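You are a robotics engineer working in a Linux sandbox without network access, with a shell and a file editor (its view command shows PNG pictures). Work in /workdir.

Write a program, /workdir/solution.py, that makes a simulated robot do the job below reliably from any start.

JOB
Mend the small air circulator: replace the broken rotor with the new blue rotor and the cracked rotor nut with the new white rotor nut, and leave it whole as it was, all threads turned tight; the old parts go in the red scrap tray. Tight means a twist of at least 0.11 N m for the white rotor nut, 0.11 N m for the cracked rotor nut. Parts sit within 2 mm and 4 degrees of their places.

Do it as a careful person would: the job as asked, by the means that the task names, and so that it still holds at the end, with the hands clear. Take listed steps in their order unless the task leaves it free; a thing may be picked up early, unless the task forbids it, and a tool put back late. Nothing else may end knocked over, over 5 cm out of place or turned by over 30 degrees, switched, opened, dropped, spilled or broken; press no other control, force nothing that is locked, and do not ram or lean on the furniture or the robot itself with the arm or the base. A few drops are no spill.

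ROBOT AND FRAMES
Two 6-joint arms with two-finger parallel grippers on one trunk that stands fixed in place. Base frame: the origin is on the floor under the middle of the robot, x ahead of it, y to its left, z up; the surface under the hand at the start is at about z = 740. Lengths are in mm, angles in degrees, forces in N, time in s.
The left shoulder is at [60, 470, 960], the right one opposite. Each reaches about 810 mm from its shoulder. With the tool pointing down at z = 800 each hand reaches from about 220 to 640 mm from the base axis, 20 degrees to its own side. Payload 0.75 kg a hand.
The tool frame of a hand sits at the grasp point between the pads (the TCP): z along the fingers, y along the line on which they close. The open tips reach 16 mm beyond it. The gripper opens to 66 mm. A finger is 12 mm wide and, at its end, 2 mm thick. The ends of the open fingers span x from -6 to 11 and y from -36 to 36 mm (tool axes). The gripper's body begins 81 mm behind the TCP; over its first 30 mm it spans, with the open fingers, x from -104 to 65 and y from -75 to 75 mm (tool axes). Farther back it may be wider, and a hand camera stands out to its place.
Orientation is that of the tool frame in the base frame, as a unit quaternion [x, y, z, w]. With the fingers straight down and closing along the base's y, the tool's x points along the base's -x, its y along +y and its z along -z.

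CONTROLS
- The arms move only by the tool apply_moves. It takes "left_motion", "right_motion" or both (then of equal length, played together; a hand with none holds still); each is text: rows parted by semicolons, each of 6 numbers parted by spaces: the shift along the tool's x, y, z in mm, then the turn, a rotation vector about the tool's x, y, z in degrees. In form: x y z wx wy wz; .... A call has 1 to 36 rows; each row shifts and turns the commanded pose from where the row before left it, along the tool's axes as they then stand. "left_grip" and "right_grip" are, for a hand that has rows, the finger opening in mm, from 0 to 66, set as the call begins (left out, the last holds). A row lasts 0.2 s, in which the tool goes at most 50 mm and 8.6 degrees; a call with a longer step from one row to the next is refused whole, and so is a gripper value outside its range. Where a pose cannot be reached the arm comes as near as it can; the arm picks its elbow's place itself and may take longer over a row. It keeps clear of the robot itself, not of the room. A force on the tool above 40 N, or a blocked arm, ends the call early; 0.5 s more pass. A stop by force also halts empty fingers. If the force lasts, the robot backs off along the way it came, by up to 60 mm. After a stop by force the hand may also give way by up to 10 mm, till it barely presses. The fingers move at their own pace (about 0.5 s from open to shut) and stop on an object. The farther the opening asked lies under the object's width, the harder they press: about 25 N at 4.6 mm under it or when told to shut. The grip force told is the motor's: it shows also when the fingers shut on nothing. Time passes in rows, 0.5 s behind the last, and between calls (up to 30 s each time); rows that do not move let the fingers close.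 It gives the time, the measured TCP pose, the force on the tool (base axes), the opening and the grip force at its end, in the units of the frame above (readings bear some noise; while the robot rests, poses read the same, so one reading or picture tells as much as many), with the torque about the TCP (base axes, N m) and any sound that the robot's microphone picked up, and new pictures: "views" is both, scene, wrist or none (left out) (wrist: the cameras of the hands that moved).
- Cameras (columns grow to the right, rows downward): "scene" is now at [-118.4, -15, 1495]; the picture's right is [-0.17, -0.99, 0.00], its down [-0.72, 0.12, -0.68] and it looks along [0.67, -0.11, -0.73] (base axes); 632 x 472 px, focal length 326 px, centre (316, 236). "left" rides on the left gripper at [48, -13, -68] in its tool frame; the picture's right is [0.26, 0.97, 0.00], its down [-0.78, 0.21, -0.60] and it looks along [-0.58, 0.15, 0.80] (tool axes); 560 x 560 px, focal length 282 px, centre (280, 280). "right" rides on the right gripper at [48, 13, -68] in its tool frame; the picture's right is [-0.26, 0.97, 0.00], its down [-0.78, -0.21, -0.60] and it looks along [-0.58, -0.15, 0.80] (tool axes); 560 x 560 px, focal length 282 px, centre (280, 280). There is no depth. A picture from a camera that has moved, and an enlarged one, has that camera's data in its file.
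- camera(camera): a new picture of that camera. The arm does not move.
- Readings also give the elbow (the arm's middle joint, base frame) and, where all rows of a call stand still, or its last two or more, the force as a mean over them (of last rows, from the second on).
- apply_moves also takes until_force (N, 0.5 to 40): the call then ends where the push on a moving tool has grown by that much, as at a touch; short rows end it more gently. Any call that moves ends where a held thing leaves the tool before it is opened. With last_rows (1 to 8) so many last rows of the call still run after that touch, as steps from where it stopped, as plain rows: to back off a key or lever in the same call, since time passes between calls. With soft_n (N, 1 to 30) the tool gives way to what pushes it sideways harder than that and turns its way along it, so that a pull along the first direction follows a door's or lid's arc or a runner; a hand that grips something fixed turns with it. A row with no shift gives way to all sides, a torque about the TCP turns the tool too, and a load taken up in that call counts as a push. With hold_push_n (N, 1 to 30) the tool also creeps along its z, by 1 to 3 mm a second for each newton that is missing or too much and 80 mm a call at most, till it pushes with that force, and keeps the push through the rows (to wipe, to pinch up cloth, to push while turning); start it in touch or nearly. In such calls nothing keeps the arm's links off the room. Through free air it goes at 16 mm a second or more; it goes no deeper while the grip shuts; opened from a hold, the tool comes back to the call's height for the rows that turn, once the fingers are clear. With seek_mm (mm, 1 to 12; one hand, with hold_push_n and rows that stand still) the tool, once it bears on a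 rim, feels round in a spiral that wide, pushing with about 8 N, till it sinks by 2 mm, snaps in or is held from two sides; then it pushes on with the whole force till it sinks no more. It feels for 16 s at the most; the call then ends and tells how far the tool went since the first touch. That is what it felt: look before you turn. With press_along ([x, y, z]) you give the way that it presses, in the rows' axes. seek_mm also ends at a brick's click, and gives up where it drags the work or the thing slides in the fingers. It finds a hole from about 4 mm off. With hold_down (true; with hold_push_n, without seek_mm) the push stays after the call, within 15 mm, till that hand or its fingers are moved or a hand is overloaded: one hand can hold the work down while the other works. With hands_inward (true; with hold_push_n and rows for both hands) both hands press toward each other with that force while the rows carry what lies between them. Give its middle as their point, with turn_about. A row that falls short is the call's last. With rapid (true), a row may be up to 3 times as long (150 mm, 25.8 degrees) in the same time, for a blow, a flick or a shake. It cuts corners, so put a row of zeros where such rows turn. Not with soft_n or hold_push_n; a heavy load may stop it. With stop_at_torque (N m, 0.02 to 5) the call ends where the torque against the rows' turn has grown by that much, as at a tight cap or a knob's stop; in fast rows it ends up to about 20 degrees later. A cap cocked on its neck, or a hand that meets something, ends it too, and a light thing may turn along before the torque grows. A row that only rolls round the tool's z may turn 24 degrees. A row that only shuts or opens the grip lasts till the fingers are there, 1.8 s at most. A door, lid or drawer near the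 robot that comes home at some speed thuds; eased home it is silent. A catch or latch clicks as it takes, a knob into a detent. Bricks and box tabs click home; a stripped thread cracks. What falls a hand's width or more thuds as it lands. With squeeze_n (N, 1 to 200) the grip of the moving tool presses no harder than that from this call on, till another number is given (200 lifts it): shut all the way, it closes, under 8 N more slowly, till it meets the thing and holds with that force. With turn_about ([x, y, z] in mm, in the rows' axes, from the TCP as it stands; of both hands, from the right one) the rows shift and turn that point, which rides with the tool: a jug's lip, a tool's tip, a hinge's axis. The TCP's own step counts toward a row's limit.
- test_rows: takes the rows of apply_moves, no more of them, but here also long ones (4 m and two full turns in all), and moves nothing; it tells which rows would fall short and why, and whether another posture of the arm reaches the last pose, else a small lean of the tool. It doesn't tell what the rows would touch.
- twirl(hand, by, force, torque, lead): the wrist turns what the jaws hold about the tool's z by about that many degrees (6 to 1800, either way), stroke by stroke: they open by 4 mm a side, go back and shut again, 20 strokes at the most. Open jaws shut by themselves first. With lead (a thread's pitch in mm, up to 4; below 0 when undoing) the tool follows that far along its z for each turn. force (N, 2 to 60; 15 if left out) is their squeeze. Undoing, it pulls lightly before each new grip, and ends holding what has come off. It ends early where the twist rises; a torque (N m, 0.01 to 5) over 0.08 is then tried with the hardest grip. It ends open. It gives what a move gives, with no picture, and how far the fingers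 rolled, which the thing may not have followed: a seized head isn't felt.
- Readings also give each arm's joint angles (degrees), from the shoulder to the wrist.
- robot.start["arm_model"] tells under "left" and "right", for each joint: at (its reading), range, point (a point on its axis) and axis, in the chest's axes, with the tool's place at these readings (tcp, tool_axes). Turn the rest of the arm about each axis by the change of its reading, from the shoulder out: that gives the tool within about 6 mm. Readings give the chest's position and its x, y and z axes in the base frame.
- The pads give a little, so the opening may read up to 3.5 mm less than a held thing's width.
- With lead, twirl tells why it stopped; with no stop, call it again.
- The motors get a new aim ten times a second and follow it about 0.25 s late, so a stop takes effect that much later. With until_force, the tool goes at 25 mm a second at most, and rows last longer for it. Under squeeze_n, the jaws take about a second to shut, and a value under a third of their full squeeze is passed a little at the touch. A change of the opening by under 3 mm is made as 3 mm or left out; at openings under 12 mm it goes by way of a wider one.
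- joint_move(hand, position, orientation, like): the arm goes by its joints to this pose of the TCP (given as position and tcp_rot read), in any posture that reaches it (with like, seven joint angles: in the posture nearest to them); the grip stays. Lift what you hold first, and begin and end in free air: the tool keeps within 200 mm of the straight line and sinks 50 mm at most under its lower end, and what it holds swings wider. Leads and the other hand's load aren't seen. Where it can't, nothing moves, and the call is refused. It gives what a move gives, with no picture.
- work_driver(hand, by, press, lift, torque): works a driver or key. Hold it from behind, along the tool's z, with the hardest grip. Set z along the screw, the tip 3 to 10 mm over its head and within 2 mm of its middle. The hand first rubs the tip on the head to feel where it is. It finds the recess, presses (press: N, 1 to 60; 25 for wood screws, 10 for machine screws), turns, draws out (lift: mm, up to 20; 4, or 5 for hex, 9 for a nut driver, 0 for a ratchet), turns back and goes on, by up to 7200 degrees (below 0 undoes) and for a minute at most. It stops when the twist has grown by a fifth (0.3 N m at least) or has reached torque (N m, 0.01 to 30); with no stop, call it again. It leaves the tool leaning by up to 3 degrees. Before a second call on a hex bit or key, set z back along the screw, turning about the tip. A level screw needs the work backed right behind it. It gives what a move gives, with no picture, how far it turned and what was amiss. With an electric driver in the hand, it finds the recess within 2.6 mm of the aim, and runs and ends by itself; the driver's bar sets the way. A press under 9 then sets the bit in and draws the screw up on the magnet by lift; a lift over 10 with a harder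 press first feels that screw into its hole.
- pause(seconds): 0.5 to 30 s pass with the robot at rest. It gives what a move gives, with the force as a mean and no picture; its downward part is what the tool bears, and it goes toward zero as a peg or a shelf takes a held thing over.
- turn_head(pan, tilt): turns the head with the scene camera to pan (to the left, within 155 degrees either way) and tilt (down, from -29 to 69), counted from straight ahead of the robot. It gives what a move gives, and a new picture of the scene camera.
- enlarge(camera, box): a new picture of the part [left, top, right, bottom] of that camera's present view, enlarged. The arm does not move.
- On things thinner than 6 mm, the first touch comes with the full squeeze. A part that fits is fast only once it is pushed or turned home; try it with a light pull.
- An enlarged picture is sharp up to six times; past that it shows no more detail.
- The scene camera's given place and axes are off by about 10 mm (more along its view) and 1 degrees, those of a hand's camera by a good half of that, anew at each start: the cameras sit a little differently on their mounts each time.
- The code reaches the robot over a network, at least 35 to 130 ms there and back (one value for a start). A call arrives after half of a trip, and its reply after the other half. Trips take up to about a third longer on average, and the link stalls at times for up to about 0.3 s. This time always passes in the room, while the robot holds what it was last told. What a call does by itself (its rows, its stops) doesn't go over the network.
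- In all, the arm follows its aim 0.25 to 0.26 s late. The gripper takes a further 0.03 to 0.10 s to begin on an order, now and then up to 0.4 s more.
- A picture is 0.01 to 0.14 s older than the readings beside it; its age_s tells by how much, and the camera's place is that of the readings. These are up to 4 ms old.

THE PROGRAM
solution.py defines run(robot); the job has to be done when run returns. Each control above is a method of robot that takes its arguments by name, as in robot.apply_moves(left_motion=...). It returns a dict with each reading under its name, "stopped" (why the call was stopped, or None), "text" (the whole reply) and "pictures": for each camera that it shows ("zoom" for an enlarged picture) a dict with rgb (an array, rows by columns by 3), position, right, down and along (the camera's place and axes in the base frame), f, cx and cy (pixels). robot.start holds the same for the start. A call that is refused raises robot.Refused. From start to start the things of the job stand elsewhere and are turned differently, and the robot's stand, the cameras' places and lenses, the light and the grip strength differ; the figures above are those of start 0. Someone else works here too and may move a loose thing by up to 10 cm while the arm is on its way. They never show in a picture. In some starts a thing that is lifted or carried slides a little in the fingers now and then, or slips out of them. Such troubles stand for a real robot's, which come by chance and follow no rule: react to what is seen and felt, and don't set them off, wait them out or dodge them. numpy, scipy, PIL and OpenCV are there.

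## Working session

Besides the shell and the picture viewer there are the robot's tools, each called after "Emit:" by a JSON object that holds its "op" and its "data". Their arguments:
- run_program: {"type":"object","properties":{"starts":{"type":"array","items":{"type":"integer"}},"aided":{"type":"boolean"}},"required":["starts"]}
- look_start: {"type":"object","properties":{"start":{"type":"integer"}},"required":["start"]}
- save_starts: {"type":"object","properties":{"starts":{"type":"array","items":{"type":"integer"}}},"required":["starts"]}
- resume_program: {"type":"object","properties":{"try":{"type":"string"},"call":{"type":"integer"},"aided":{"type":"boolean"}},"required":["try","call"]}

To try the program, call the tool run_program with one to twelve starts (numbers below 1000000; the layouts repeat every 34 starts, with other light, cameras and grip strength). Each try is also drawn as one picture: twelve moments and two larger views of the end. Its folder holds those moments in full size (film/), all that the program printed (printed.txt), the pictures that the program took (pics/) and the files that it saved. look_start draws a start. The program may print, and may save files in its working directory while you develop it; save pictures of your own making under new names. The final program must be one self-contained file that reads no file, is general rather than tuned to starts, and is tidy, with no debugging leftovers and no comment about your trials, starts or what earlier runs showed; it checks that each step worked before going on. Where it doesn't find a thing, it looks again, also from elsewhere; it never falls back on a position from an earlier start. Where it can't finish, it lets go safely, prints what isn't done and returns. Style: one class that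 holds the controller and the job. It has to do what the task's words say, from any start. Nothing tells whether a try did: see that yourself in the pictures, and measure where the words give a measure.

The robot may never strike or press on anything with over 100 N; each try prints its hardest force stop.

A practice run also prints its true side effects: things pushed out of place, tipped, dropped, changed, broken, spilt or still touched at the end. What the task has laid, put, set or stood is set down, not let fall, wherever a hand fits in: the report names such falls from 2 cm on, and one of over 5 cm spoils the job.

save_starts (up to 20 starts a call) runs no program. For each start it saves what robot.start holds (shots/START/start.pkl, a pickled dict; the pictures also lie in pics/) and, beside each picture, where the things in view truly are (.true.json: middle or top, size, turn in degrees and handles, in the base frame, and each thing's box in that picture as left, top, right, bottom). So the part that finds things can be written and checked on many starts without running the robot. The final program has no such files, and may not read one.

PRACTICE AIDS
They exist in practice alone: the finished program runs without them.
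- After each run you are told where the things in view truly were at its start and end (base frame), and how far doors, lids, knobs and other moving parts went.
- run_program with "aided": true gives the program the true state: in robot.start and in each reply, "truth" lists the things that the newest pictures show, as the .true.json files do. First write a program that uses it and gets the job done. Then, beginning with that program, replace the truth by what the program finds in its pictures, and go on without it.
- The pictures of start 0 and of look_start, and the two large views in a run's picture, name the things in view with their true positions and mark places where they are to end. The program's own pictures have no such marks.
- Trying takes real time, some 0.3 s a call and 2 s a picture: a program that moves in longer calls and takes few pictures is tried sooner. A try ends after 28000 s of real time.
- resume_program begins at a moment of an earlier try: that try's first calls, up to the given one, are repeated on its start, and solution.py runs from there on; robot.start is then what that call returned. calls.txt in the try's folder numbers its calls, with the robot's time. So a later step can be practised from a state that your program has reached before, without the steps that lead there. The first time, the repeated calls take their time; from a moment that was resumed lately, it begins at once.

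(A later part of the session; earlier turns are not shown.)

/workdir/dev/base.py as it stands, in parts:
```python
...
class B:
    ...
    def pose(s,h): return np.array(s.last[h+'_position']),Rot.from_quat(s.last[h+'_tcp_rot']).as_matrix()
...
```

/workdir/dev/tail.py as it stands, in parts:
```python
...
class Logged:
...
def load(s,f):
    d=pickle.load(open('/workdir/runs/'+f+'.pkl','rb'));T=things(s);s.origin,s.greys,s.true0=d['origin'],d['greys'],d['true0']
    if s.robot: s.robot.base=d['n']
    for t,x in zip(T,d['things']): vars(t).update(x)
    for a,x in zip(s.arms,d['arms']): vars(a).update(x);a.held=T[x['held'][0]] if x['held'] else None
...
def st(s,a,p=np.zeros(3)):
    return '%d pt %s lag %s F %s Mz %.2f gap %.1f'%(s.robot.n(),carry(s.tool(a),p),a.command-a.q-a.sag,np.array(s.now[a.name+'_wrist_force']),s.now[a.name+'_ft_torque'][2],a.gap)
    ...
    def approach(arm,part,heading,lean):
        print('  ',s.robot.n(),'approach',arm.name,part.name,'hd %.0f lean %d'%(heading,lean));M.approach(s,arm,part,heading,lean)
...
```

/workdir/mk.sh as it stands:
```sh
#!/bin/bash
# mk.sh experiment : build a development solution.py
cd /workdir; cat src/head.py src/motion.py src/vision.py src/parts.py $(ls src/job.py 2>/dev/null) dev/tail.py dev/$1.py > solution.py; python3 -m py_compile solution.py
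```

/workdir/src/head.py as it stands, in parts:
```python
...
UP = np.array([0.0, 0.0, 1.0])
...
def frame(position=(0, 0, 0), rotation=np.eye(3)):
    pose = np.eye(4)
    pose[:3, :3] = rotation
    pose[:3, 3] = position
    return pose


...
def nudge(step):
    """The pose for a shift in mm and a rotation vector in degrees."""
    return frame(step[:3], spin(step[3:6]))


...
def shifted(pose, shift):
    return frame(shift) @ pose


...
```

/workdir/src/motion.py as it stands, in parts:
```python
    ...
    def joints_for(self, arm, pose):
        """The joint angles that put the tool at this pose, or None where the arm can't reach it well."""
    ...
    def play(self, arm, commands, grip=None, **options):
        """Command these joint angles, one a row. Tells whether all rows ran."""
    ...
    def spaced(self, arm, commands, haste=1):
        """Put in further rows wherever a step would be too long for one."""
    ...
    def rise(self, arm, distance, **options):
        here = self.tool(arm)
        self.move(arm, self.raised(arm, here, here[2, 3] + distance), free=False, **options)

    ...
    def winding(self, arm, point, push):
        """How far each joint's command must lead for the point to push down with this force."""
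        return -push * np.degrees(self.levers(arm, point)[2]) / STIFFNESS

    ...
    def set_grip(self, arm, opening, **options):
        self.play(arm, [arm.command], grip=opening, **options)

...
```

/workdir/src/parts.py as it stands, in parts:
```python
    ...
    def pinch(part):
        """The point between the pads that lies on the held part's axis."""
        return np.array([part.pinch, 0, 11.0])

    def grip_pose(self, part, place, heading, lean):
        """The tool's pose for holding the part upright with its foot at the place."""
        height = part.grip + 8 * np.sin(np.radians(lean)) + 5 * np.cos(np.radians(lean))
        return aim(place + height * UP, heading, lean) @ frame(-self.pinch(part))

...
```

```bash
cd /workdir; python3 - <<'E'
import glob,pickle,numpy as np
for d in sorted(glob.glob('runs/01[456]_start*')+glob.glob('runs/031*')):
    L=pickle.load(open(d+'/log.pkl','rb'))
    o=[]
    for i,(n,k,r,_) in enumerate(L):
        if 'heard' in r.get('text',''):
            o.append((i-len(L),[x for x in k if 'motion' in x or 'grip' in x],[l for l in r['text'].split('\n') if 'heard' in l],[L[j][2]['right_wrist_force'][2] for j in range(i-4,i+1)]))
    print(d[5:],o)
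print([k for k in L[-1][2]])
E
```

```text
014_start1 [(-8, ['right_motion', 'right_grip'], ['heard: pop'], [-1.0, -1.6, -1.5, -0.8, 0.2])]
014_start13 [(-3, ['right_motion'], ['heard: pop'], [-2.3, 4.0, -5.2, -7.4, -4.2])]
014_start35 [(-3, ['right_motion'], ['heard: pop'], [0.4, -3.3, -4.8, -6.7, -3.0])]
014_start6 [(-3, ['right_motion'], ['heard: pop'], [0.0, 0.2, -1.3, -4.4, -3.1])]
014_start69 [(-8, ['right_motion', 'right_grip'], ['heard: pop'], [-1.0, -1.5, -1.6, -1.4, -0.5])]
015_start10 [(-3, ['right_motion'], ['heard: pop'], [-8.1, -8.4, -8.2, -8.9, -1.8])]
015_start12 [(-2, ['right_motion'], ['heard: pop'], [-8.5, -8.9, -9.1, -10.2, -2.2])]
015_start2 [(-3, ['right_motion'], ['heard: pop'], [-8.4, -8.8, -8.6, -9.4, -3.2])]
015_start32 [(-7, ['right_motion'], ['heard: pop'], [-0.1, -4.0, -4.6, -5.8, -2.8])]
015_start34 [(-3, ['right_motion'], ['heard: pop'], [-7.7, -7.1, -8.3, -9.5, -2.0])]
015_start4 []
015_start5 [(-2, ['right_motion'], ['heard: pop'], [-8.7, -9.2, -9.4, -9.7, -3.3])]
015_start68 []
015_start8 [(-2, ['right_motion'], ['heard: pop'], [-10.2, -10.1, -11.0, -11.3, -2.4])]
015_start9 [(-10, ['right_motion'], ['heard: pop'], [-1.5, -0.4, -0.3, -2.3, -2.8])]
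016_start103 [(-4, ['right_motion'], ['heard: pop'], [-4.0, -4.6, -4.6, -6.9, -2.9])]
016_start137 [(-4, ['right_motion'], ['heard: pop'], [-1.7, -4.0, -4.5, -5.9, -2.0])]
016_start15 [(-8, ['right_motion'], ['heard: pop'], [-1.3, -0.2, -0.1, -2.9, -0.9])]
016_start19 [(-5, ['right_motion'], ['heard: pop'], [0.0, 1.0, -1.7, -3.5, -1.0])]
016_start25 [(-9, ['right_motion'], ['heard: pop'], [-2.6, -1.5, -0.2, -0.4, 0.0])]
016_start29 [(-6, ['right_motion'], ['heard: pop'], [-1.6, -0.1, 1.0, -2.1, 0.1])]
016_start40 [(-8, ['right_motion'], ['heard: pop'], [-0.5, -1.1, 0.2, -7.2, -0.8])]
016_start47 [(-8, ['right_motion'], ['heard: pop'], [-1.2, -1.9, 0.1, -0.2, -0.4])]
016_start49 [(-8, ['right_motion'], ['heard: pop'], [1.0, -0.8, -2.7, -5.7, -2.2])]
016_start53 [(-7, ['right_motion'], ['heard: pop'], [0.2, 0.6, 0.7, -0.4, 0.2])]
016_start59 [(-7, ['right_motion'], ['heard: pop'], [-2.1, -2.8, -0.3, -3.1, -1.7])]
016_start63 [(-5, ['right_motion'], ['heard: pop'], [0.2, -0.2, -1.3, -0.5, -0.4])]
031_start15 [(-2, ['right_motion'], ['heard: pop'], [-7.1, -8.0, -7.8, -8.8, -2.3])]
031_start19 [(-1, ['right_motion'], ['heard: pop'], [-9.4, -11.0, -10.4, -11.7, -2.9])]
031_start25 [(-1, ['right_motion'], ['heard: pop'], [-6.8, -8.8, -8.4, -8.8, -2.3])]
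031_start29 [(-1, ['right_motion'], ['heard: pop'], [-8.1, -8.8, -9.9, -9.8, -2.1])]
['stopped', 'text', 't', 'left_position', 'left_tcp_rot', 'left_wrist_force', 'left_ft_torque', 'left_finger_gap', 'left_finger_force', 'left_joint angles', 'left_elbow', 'right_position', 'right_tcp_rot', 'right_wrist_force', 'right_ft_torque', 'right_finger_gap', 'right_finger_force', 'right_joint angles', 'right_elbow', "right joints allow a turn about the tool's z of", 'chest position', 'chest axes', 'head pan, tilt', 'heard', 'truth', 'pictures']
```

```bash
cd /workdir; cat > dev/y2.py <<'E'
def ft(s):
    th=s.now['truth'];f=[t for t in th if t['name']=='small fan body'];p=sorted([t['centre'] for t in th if t['name']=='guard pin'],key=lambda c:c[1])
    return '%d/%d'%(p[0][2]-854,f[0]['tilt'])
def goto(s,a,P,G,push=0):
    s.play(a,s.spaced(a,[s.joints_for(a,P)+a.sag+s.winding(a,G,push)]));print('    ',st(s,a,G),ft(s));return s.now['heard']
def main(s):
    load(s,'029_start0/s01');a=s.right;pin=s.pins[0];G=s.pinch(pin)
    for mode in ('pitch','roll','down','pry'):
        print('MODE',mode)
        s.approach(a,pin,0,0);P=s.grip_pose(pin,pin.pose[:3,3],0,0);Q=P@frame(G)
        if mode in('down','pry'):
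            for dz in (-3,-7): goto(s,a,shifted(P,dz*UP),G,4)
        s.set_grip(a,0);print(st(s,a,G),s.now['heard']);pop=None
        if mode=='pitch': seq=[(Q@nudge([0,0,0,0,w,0])@frame(-G),-5) for w in (4,-4,8,-8,0)]
        if mode=='roll': seq=[(Q@nudge([0,0,0,w,0,0])@frame(-G),-5) for w in (3,-3,6,-6,0)]
        if mode=='down': seq=[(shifted(P,-6*UP),f) for f in (10,18)]+[(P,f) for f in (0,-4,-8)]
        if mode=='pry':
            C=np.array([9,0,16.]);seq=[(shifted(P,-6*UP)@frame(C)@nudge([0,0,0,0,w,0])@frame(-C),6) for w in (-5,-10,-15,-20,0)]
        for T,f in seq:
            if goto(s,a,T,G,f): pop=1;break
        goto(s,a,P,G)
        if pop:
            for f in (4,8,14):
                if goto(s,a,P,G,f): break
            goto(s,a,P,G)
        s.set_grip(a,30);s.rise(a,20)
E
./mk.sh y2
```

```text
(no output)
```

Emit:
{"op": "resume_program", "data": {"try": "runs/029_start0", "call": 45, "aided": true}}

```text
start 0: the program ran to its end; ended at 116 s after 9 calls; force stops 0; side effects: sf pin1 is still touched; picture: runs/032_start0/film.png
truly, at the start (base frame, mm): blue rotor middle [520.0, -61.0, 763.0], turned -90.0 degrees; front guard middle [470.0, -235.0, 864.0], turned -90.0 degrees; white rotor nut middle [326.0, -233.0, 758.0], turned 18.0 degrees; guard pin middle [470.0, -143.0, 854.0], turned -90.0 degrees; guard pin middle [470.0, -327.0, 854.0], turned -90.0 degrees; broken rotor middle [463.0, -238.0, 835.0], turned -90.0 degrees; cracked rotor nut middle [470.0, -235.0, 858.0], turned -90.0 degrees; red scrap tray top [450.0, 119.0, 753.0], turned -90.0 degrees; small fan body middle [470.0, -235.0, 804.0], turned -90.0 degrees; red scrap tray middle [450.0, 119.0, 760.0], turned -90.0 degrees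; fan parts board middle [450.0, -170.0, 750.0], turned -90.0 degrees
truly, at the end (base frame, mm): blue rotor middle [520.0, -61.0, 763.0], turned -90.0 degrees; front guard middle [470.0, -235.0, 864.0], turned -90.0 degrees; white rotor nut middle [326.0, -233.0, 758.0], turned 18.0 degrees; guard pin middle [470.0, -143.0, 854.0], turned -90.0 degrees; guard pin middle [470.0, -327.0, 854.0], turned -90.0 degrees; broken rotor middle [463.0, -238.0, 835.0], turned -90.0 degrees; cracked rotor nut middle [470.0, -235.0, 858.0], turned -90.0 degrees; red scrap tray top [450.0, 119.0, 753.0], turned -90.0 degrees; small fan body middle [470.0, -235.0, 804.0], turned -90.0 degrees; fan parts board middle [450.0, -170.0, 750.0], turned -90.0 degrees; small air circulator leaflet middle [754.0, -249.0, 873.0], turned -91.0 degrees; red scrap tray middle [450.0, 119.0, 760.0], turned -90.0 degrees
```

```bash
cd /workdir; cat runs/032_start0/out.txt | sed 's/lag \[[^]]*\]//' | cut -c1-150
```

```text
MODE pitch
   45 approach right guard pin hd 0 lean 0
   48 loc fan h40 s1.00 o0 [-0.1  0.1 -0.3] y0.2 t0.0 T [0, 0, 0] y0 t0
   49 loc guard pin h40 s1.00 o0 [  0.1 -91.7  93.1] y0.2 t0.0 T [0, -92, 93] y0 t0
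Traceback (most recent call last):
  File "solution.py", line 1310, in run
    main(s)
    ~~~~^^^
  File "solution.py", line 1325, in main
    s.set_grip(a,0);print(st(s,a,G),s.now['heard']);pop=None
                                    ~~~~~^^^^^^^^^
KeyError: 'heard'
real time 8 cpu 1
```

```bash
cd /workdir && ls && wc -l src/*.py dev/tail.py dev/y2.py && cat mk.sh && cat src/head.py
```

```text
__pycache__
dev
mk.sh
mont.py
old
pics
runs
shots
solution.py
src
start0
  222 src/head.py
  300 src/job.py
  224 src/motion.py
  184 src/parts.py
  287 src/vision.py
   95 dev/tail.py
   26 dev/y2.py
 1338 total
#!/bin/bash
# mk.sh experiment : build a development solution.py
cd /workdir; cat src/head.py src/motion.py src/vision.py src/parts.py $(ls src/job.py 2>/dev/null) dev/tail.py dev/$1.py > solution.py; python3 -m py_compile solution.py
"""Mend the small air circulator: exchange its rotor and rotor nut, and close it again.

Places are given in the work frame: its origin is on the parts board under the fan's
shaft, its axes run along the board's edges. Each arm is calibrated against the fan
with its own camera, and every part is measured in the hand before it is fitted.
"""
from functools import partial
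from types import SimpleNamespace

import cv2
import numpy as np
from numpy.linalg import inv, norm
from scipy.spatial.transform import Rotation

# The arms: the six joints in use, their friction and sag (degrees) and stiffness (N mm / degree).
JOINTS = [0, 1, 3, 4, 5, 6]
FRICTION = np.array([0.25, 0.55, 0.55, 0.1, 0.15, 0.25])
SAG = np.array([0, -0.85, -0.5, 0, 0, 0])
STIFFNESS = np.array([750, 4600, 3950, 180, 650, 180])
# Calibration: the camera on the hand (6), the joint offsets (6) and the arm's mount (6).
FIT_SPREAD = np.array([6, 6, 6, 0.7, 0.7, 0.7, 1, 1, 1, 3, 3, 3, 18, 18, 8, 1, 1, 1])
VIEW_NOISE = np.array([0.2, 0.2, 0.2, 0.06, 0.06, 0.06])
BOARD_HEIGHT = 749
HOVER = 35
UP = np.array([0.0, 0.0, 1.0])

# Colours, as weights on the white-balanced red, green and blue.
WHITE = np.array([1, 1, 1]) / 3
DARK = -WHITE
ORANGE = np.array([1.0, 0.0, -1.0])
BLUE = -ORANGE
TEAL = np.array([-1.0, 1.0, 0.0])
RED = -TEAL
YELLOW = np.array([0.0, 1.0, -1.0])

# The hand, in the tool's frame: one finger's edges and hull (from its pad), and corners of the body.
FINGER_EDGES = np.array([[[8.35, 1.18, 15.88], [13.77, 11.19, -9.43]],
                         [[5.95, 0.35, 16.42], [-1.98, 0.12, 15.69]],
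                         [[-1.5, 0.16, 15.85], [-15.85, 3.72, -27.81]]])
FINGER_HULL = np.array([[-4, -1, 18], [10, -1, 18], [10, 5, 18], [-24, -1, -50], [27, -1, -50],
                        [27, 55, -45], [-24, 55, -45]])
FINGER_CORNERS = np.array([[11, 3, 16], [-6, 3, 16], [14, 12, -10], [20, 25, -35], [-18, 25, -35]])
BODY_CORNERS = np.array([[30, 75, -81], [-30, 75, -81], [30, 40, -81], [-30, 40, -81], [-65, 25, -81],
                         [-106, 25, -81], [66, 26, -62], [45, 26, -58]])

# The work place. Bulk is given as upright cylinders: x, y, radius, top.
BOARD = np.array([[-183.8, -308.8], [143.8, 438.8]])
HOLDERS = np.array([[-130.0, -185, 0], [-130, -245, 0]])
GUARD_REST = np.array([-20.0, -420, -9])
LUGS = np.array([[0.0, -92, 0], [0, 92, 0]])
FAN_BULK = np.array([[0, 0, 84, 112], [0, -92, 14, 118], [0, 92, 14, 118], [-90, 0, 14, 85], [90, 0, 14, 85]])

THREAD_PITCH, THREAD_LENGTH = 1.0, 6.1

# Outlooks for calibrating: the place looked at, heading from the arm's bearing, lean, distance.
RIGHT_OUTLOOKS = [(60 * UP, 0, 20, 200), (60 * UP, 70, 20, 150), (60 * UP, -70, 20, 150),
                  (136 * UP, -70, 5, 55), (136 * UP, 70, 5, 55), (136 * UP, 0, 30, 55),
                  (HOLDERS[1], 0, 5, 55), (HOLDERS[1], 70, 0, 55), (HOLDERS[1], -70, 0, 55)]
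LEFT_OUTLOOKS = [(np.array([-60, 100, 60.0]), 0, 20, 200), (60 * UP, 0, 35, 200), (np.array([-60, 100, 60.0]), 40, 15, 150),
                 (136 * UP, 0, 45, 60)]

# Turned parts, as (radius, height) over their foot, and the corners of one rotor blade.
PIN = [(1.56, 0), (2.82, 2.1), (2.82, 11), (7, 11), (7, 21.3), (8.5, 21.3), (8.5, 23), (5, 24.5)]
NUT = [(12.6, 0), (12.6, 12.9), (10, 16.3), (4, 17.8)]
BLADE = np.array([[u, v, 9.1 + 0.33 * v] for u, v in
                  [(24, -10.1), (46.3, -18.6), (60, -10.75), (62.5, 7.7), (51, 22.3), (24, 12.2)]])


def frame(position=(0, 0, 0), rotation=np.eye(3)):
    pose = np.eye(4)
    pose[:3, :3] = rotation
    pose[:3, 3] = position
    return pose


def spin(degrees):
    return cv2.Rodrigues(np.radians(np.asarray(degrees, float)))[0]


def nudge(step):
    """The pose for a shift in mm and a rotation vector in degrees."""
    return frame(step[:3], spin(step[3:6]))


def step_of(pose):
    return np.r_[pose[:3, 3], Rotation.from_matrix(pose[:3, :3]).as_rotvec(degrees=True)]


def carry(pose, points):
    return np.asarray(points, float) @ pose[:3, :3].T + pose[:3, 3]


def bearing(vector):
    return np.degrees(np.arctan2(vector[1], vector[0]))


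def along(heading):
    return np.array([np.cos(np.radians(heading)), np.sin(np.radians(heading)), 0])


def aim(position, heading, lean=0):
    """A tool pose with the fingers down, leaning and looking toward the heading."""
    return frame(position, spin([0, 0, heading]) @ spin([0, -lean, 0]) @ np.diag([-1.0, 1, -1]))


def shifted(pose, shift):
    return frame(shift) @ pose


def upright(place, turn=0):
    return frame(place, spin(turn * UP))


def turn_of(pose):
    return bearing(pose[:3, 0])


def wrapped(angle):
    return (angle + 180) % 360 - 180


def mirrored(points):
    return np.vstack([points, points * [1, -1, 1]])


def slopes(function, x):
    """The value of a function and its numerical Jacobian."""
    value = function(x)
    return value, np.array([(function(x + 1e-3 * unit) - value) / 1e-3 for unit in np.eye(len(x))]).T


# An outline has one row for each edge point: place, tangent, outward direction, colour inside.
def ring(centre, radius, colour, count=32):
    angles = np.arange(count) * 2 * np.pi / count
    out = np.c_[np.cos(angles), np.sin(angles), np.zeros(count)]
    return np.c_[centre + radius * out, np.cross(UP, out), out, np.tile(colour, (count, 1))]


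def edge(start, end, out, colour, count):
    start, end = np.asarray(start, float), np.asarray(end, float)
    places = start + np.outer((np.arange(count) + 0.5) / count, end - start)
    return np.c_[places, np.tile(np.r_[(end - start) / norm(end - start), out, colour], (count, 1))]


def rectangle(centre, halves, colour, count):
    rows = []
    for k in range(4):
        out = along(90 * k)
        middle, side = centre + out * halves[k % 2], np.cross(UP, out) * halves[1 - k % 2] * 0.82
        rows.append(edge(middle - side, middle + side, out, colour, count))
    return np.vstack(rows)


def placed(pose, outline):
    rotation = pose[:3, :3].T
    return np.c_[carry(pose, outline[:, :3]), outline[:, 3:6] @ rotation, outline[:, 6:9] @ rotation, outline[:, 9:]]


def far_side(outline, eye):
    return outline[((outline[:, :3] - eye) * outline[:, 6:9]).sum(1) > 0]


def silhouette(profile, colour, eye):
    """The outline of an upright turned part as seen from the eye."""
    profile = np.array(profile, float)
    rows = [ring(UP * height, radius, colour, int(16 + 2 * radius)) for radius, height in profile]
    for (r0, z0), (r1, z1) in zip(profile, profile[1:]):
        cosine = (r0 + (r1 - r0) * (eye[2] - z0) / max(z1 - z0, 1e-3)) / max(norm(eye[:2]), 1e-3)
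        for side in (1, -1) if z1 - z0 > 2 and abs(cosine) < 0.98 else ():
            out = along(bearing(eye) + side * np.degrees(np.arccos(cosine)))
            rows.append(edge(out * r0 + UP * z0, out * r1 + UP * z1, out, colour, int(z1 - z0)))
    rows = np.vstack(rows)
    heights = np.union1d(profile[:, 1], np.arange(profile[0, 1], profile[-1, 1], 0.5))
    rays = rows[:, :3] - eye
    crossings = eye[:2] + rays[:, None, :2] * ((heights - eye[2]) / rays[:, 2:])[..., None]
    return rows[(norm(crossings, axis=2) > np.interp(heights, profile[:, 1], profile[:, 0]) - 0.03).all(1)]


def rotor_outline(colour, eye):
    """Five blades, less what the hub hides of them, and the bore."""
    blade = np.vstack([edge(a, b, np.cross(b - a, UP) / norm(b - a), colour, int(norm(b - a) / 3.5))
                       for a, b in zip(BLADE, BLADE[1:])])
    rows = np.vstack([placed(upright(0, 72 * k), blade) for k in range(5)])
    rays = rows[:, :3] - eye
    rows = rows[norm(eye[:2] + rays[:, :2] * (28 - eye[2]) / rays[:, 2:], axis=1) > 19]
    return np.vstack([rows, ring(28 * UP, 3.05, DARK - 0.5 * colour, 24)])


def rim_outline(height, bore):
    """The outer edge of the fan's or the guard's rim, with the ends and holes of both lugs."""
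    rim = ring(height * UP, 82, WHITE, 120)
    rows = [rim[np.abs(rim[:, 0]) > 14]]
    for lug in LUGS:
        end = lug * 101 / 92 + height * UP
        rows += [ring(lug + height * UP, bore, DARK, 20), edge(end - [7, 0, 0], end + [7, 0, 0], lug / 92, WHITE, 5)]
    return np.vstack(rows)


def holder_outline(eye):
    return np.vstack([ring(12 * UP, 3.3, DARK, 24), rectangle(12 * UP, (11.06, 11.06), ORANGE + WHITE, 10)])


def tray_outline(eye):
    return far_side(rectangle(22 * UP, (82, 130), RED, 20), eye)


class Setback(Exception):
    """A step of the job did not work."""


class Mender:
    """The controller of both arms, and the job."""

    def __init__(self, robot):
        self.robot = robot
        self.now = robot.start
        self.origin = np.array([0.0, 0.0, BOARD_HEIGHT])
        self.arms = [self.make_arm("left", 1), self.make_arm("right", -1)]
        self.left, self.right = self.arms
        self.greys = {}
        self.make_parts()
```

```bash
cd /workdir && cat src/motion.py
```

```text
    # ------------------------------------------------------------------ kinematics

    def make_arm(self, name, side):
        model = self.now["arm_model"][name]
        axes, points = np.array(model["axis"])[JOINTS], np.array(model["point"])[JOINTS]
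        shoulder = np.r_[points[0, :2], points[1, 2]]
        tool_axes = Rotation.from_matrix(np.transpose(model["tool_axes"])).as_matrix()
        lens = Rotation.from_euler("ZYX", [90 - side * 14.87, 0, -36.62], degrees=True).as_matrix()
        arm = SimpleNamespace(
            name=name, side=side, at=np.array(model["at"])[JOINTS], limits=np.array(model["range"])[JOINTS],
            axes=axes / norm(axes, axis=1)[:, None], points=points - shoulder,
            shoulder=shoulder + np.round(self.now["chest position"]),
            tool=frame(model["tcp"] - shoulder, tool_axes), lens=frame([47.7, -side * 13.5, -68.4], lens),
            fit=np.zeros(18), doubt=np.diag(FIT_SPREAD ** 2), views=[], sag=SAG.copy(), held=None, in_step=False)
        self.read_arm(arm)
        arm.command = arm.q + arm.sag
        return arm

    @staticmethod
    def forward(arm, q, jacobian=False):
        """The tool's pose from the shoulder; on request also its change for each degree of a joint."""
        pose, axes, points = np.eye(4), [], []
        for axis, point, turn in zip(arm.axes, arm.points, q - arm.at):
            axes.append(pose[:3, :3] @ axis)
            points.append(carry(pose, point))
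            rotation = spin(axis * turn)
            pose = pose @ frame(point - rotation @ point, rotation)
        pose = pose @ arm.tool
        if jacobian:
            return pose, np.vstack([np.radians(np.cross(axes, pose[:3, 3] - points)).T, np.transpose(axes)])
        return pose

    def inverse(self, arm, goal, q):
        for _ in range(40):
            pose, jacobian = self.forward(arm, q, True)
            error = np.r_[goal[:3, 3] - pose[:3, 3], step_of(goal @ inv(pose))[3:]]
            change = np.linalg.solve(jacobian, error)
            largest = np.abs(change).max()
            q = q + change * min(1, 15 / (largest + 1e-9))
            q[2] = max(q[2], 12)
            if largest < 0.01:
                return q
        return None

    def read_arm(self, arm):
        """Take the joints from the last reply; its tool pose tells them more finely than its angles."""
        angles = np.array(self.now[arm.name + "_joint angles"])[JOINTS]
        pose = frame(self.now[arm.name + "_position"] - arm.shoulder,
                     Rotation.from_quat(self.now[arm.name + "_tcp_rot"]).as_matrix())
        fine = self.inverse(arm, pose, angles)
        arm.q = fine if fine is not None and np.abs(fine - angles).max() < 0.6 else angles
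        arm.gap = self.now[arm.name + "_finger_gap"]

    def mount(self, arm, fit=None):
        return frame(arm.shoulder - self.origin) @ nudge((arm.fit if fit is None else fit)[12:])

    def tool(self, arm, q=None, fit=None):
        """Where the tool truly is, in the work frame."""
        q, fit = arm.q if q is None else q, arm.fit if fit is None else fit
        return self.mount(arm, fit) @ self.forward(arm, q + fit[6:12])

    @staticmethod
    def lens(arm, fit):
        return shifted(arm.lens, fit[:3]) @ frame(rotation=spin(fit[3:6]))

    def azimuth(self, arm, place):
        return bearing(place - self.mount(arm)[:3, 3])

    def joints_for(self, arm, pose):
        """The joint angles that put the tool at this pose, or None where the arm can't reach it well."""
        goal = inv(self.mount(arm)) @ pose
        wrist = carry(goal, [0, 0, -200])
        if not 190 < norm(wrist) < 594:
            return None
        q = np.array([bearing(wrist), 15, 80, 0, 70, 0])
        q[5] = bearing(self.forward(arm, q)[:3, :3].T @ goal[:3, 0]) * np.sign(arm.axes[5] @ arm.tool[:3, 2])
        q = self.inverse(arm, goal, q)
        if q is None:
            return None
        q = q - arm.fit[6:12]
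        return q if (q > arm.limits[:, 0] + 4).all() and (q < arm.limits[:, 1] - 4).all() else None

    # ------------------------------------------------------------------ moving

    def call(self, control, **arguments):
        reply = getattr(self.robot, control)(**arguments)
        if "left_position" in reply:
            self.now = reply
            for arm in self.arms:
                self.read_arm(arm)
        return reply

    def play(self, arm, commands, grip=None, **options):
        """Command these joint angles, one a row. Tells whether all rows ran."""
        if grip is not None:
            options[arm.name + "_grip"] = float(grip)
        for first in range(0, len(commands), 36):
            batch = commands[first:first + 36]
            poses = [self.forward(arm, q) for q in [arm.command, *batch]]
            rows = [" ".join("%.3f" % v for v in step_of(inv(a) @ b)) for a, b in zip(poses, poses[1:])]
            arm.command = batch[-1]
            stopped = self.call("apply_moves", **{arm.name + "_motion": ";".join(rows)}, **options)["stopped"]
            if stopped:
                arm.command, arm.in_step = arm.q, False
            if arm.held and (arm.gap < arm.held.width - 4 or "left the tool" in (stopped or "")):
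                part, arm.held = arm.held, None
                part.state = "missing"
                raise Setback("the %s slipped out of the fingers" % part.name)
            if stopped:
                return False
        return True

    def regain_command(self, arm):
        """After a stop the commanded pose is only roughly known; in free air, give an absolute one."""
        if not arm.in_step:
            pose = shifted(self.forward(arm, arm.command), arm.shoulder)
            self.call("joint_move", hand=arm.name, position=pose[:3, 3].tolist(),
                      orientation=Rotation.from_matrix(pose[:3, :3]).as_quat().tolist())
            arm.in_step = True

    def move(self, arm, pose, pace=22, free=True, **options):
        """Go straight to the pose, leading each joint by its sag and friction. Pace is in mm a row."""
        goal = self.joints_for(arm, pose)
        if goal is None:
            raise Setback("the %s arm can't reach a place it needs" % arm.name)
        start, end = self.forward(arm, arm.q)[:3, 3], self.forward(arm, goal)[:3, 3]
        length, turn = norm(end - start), np.abs(goal - arm.q).max()
        count = int(max(2, np.sqrt(length * 12 / pace), length / pace, turn / 4) + 0.99)
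        path = [arm.q]
        for share in (1 - np.cos(np.pi * np.arange(1, count + 1) / count)) / 2:
            blend = arm.q + share * (goal - arm.q)
            q = self.inverse(arm, frame(start + share * (end - start), self.forward(arm, blend)[:3, :3]), blend)
            path.append(blend if q is None else q)
        return self.follow(arm, path, free, **options)

    def follow(self, arm, path, free=False, wound=0, **options):
        """Run through these joint angles. In free air, learn the arm's sag from where it ends."""
        lead = np.clip(arm.command - arm.q - arm.sag, -FRICTION, FRICTION)
        commands = []
        for before, q in zip(path, path[1:]):
            lead = np.clip(lead + 8 * (q - before), -FRICTION, FRICTION)
            commands.append(q + arm.sag + lead + wound)
        if not self.play(arm, self.spaced(arm, commands, 3 if options.get("rapid") else 1), **options):
            return False
        if free and arm.in_step:
            sure = np.abs(lead) >= FRICTION
            arm.sag = arm.sag + 0.6 * sure * np.clip(path[-1] - arm.q, -0.8, 0.8) * [0, 1, 1, 0, 0, 0]
        return True

    def spaced(self, arm, commands, haste=1):
        """Put in further rows wherever a step would be too long for one."""
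        rows, last = [], arm.command
        for q in commands:
            step = step_of(inv(self.forward(arm, last)) @ self.forward(arm, q))
            rows.extend(np.linspace(last, q, int(max(norm(step[:3]) / 42, norm(step[3:]) / 7.5) / haste) + 2)[1:])
            last = q
        return rows

    def travel(self, arm, pose, **options):
        """Rise to a safe height, cross over, and come down to the pose."""
        here = self.tool(arm)
        height = (140 if self.guard.state == "fitted" else 118) + 22 + (arm.held.grip + 16 if arm.held else 16)
        if norm((pose - here)[:2, 3]) < 25 and abs(wrapped(turn_of(pose) - turn_of(here))) < 20:
            height = min(height, max(here[2, 3], pose[2, 3]))
        if here[2, 3] < height - 8:
            self.move(arm, self.raised(arm, here, height), free=False)
        self.regain_command(arm)
        stops = [self.raised(arm, pose, height), pose] if pose[2, 3] < height - 8 else [pose]
        if not all(self.move(arm, stop, **options) for stop in stops):
            raise Setback("the %s arm was stopped on its way" % arm.name)

    def rise(self, arm, distance, **options):
        here = self.tool(arm)
        self.move(arm, self.raised(arm, here, here[2, 3] + distance), free=False, **options)

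    def raised(self, arm, pose, height):
        """The pose brought to this height, leaning outward as far as the reach needs."""
        place = np.r_[pose[:2, 3], height]
        hinge = along(self.azimuth(arm, place) - 90)
        for lean in range(0, 41, 2):
            high = frame(place, spin(hinge * lean) @ pose[:3, :3])
            if self.joints_for(arm, high) is not None:
                break
        return high

    def levers(self, arm, point):
        """How far a point on the tool goes for a degree of each joint."""
        pose, jacobian = self.forward(arm, arm.q + arm.fit[6:12], True)
        swing = np.radians(np.cross(jacobian[3:].T, pose[:3, :3] @ point)).T
        return self.mount(arm)[:3, :3] @ (jacobian[:3] + swing)

    def winding(self, arm, point, push):
        """How far each joint's command must lead for the point to push down with this force."""
        return -push * np.degrees(self.levers(arm, point)[2]) / STIFFNESS

    def creep(self, arm, point, goal, push=0):
        """One fine step of a point on the tool, by waist, shoulder and wrist alone.

        The other joints stay stuck in their friction, so they add no error.
        """
        change = np.zeros(6)
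        used = [0, 1, 4]
        change[used] = np.linalg.solve(self.levers(arm, point)[:, used], goal - carry(self.tool(arm), point))
        lead = FRICTION * np.clip(change / [0.05, 0.1, 1, 1, 0.2, 1], -1, 1)
        command = arm.q + change + arm.sag + lead + self.winding(arm, point, push)
        return self.play(arm, self.spaced(arm, [command]))

    def settle(self, arm, point, goal, slack=0.6, tries=10):
        """Bring a point on the tool to the goal in free air. Gives the sideways error that is left."""
        for _ in range(tries):
            error = carry(self.tool(arm), point) - goal
            if norm(error[:2]) < slack and abs(error[2]) < 1.2:
                break
            self.creep(arm, point, goal)
        return norm((carry(self.tool(arm), point) - goal)[:2])

    def set_grip(self, arm, opening, **options):
        self.play(arm, [arm.command], grip=opening, **options)

    def park(self, arm):
        pose = aim(arm.shoulder - self.origin + [260, 0, 30], 0)
        if norm((self.tool(arm) - pose)[:3, 3]) > 40:
            self.travel(arm, pose)
```

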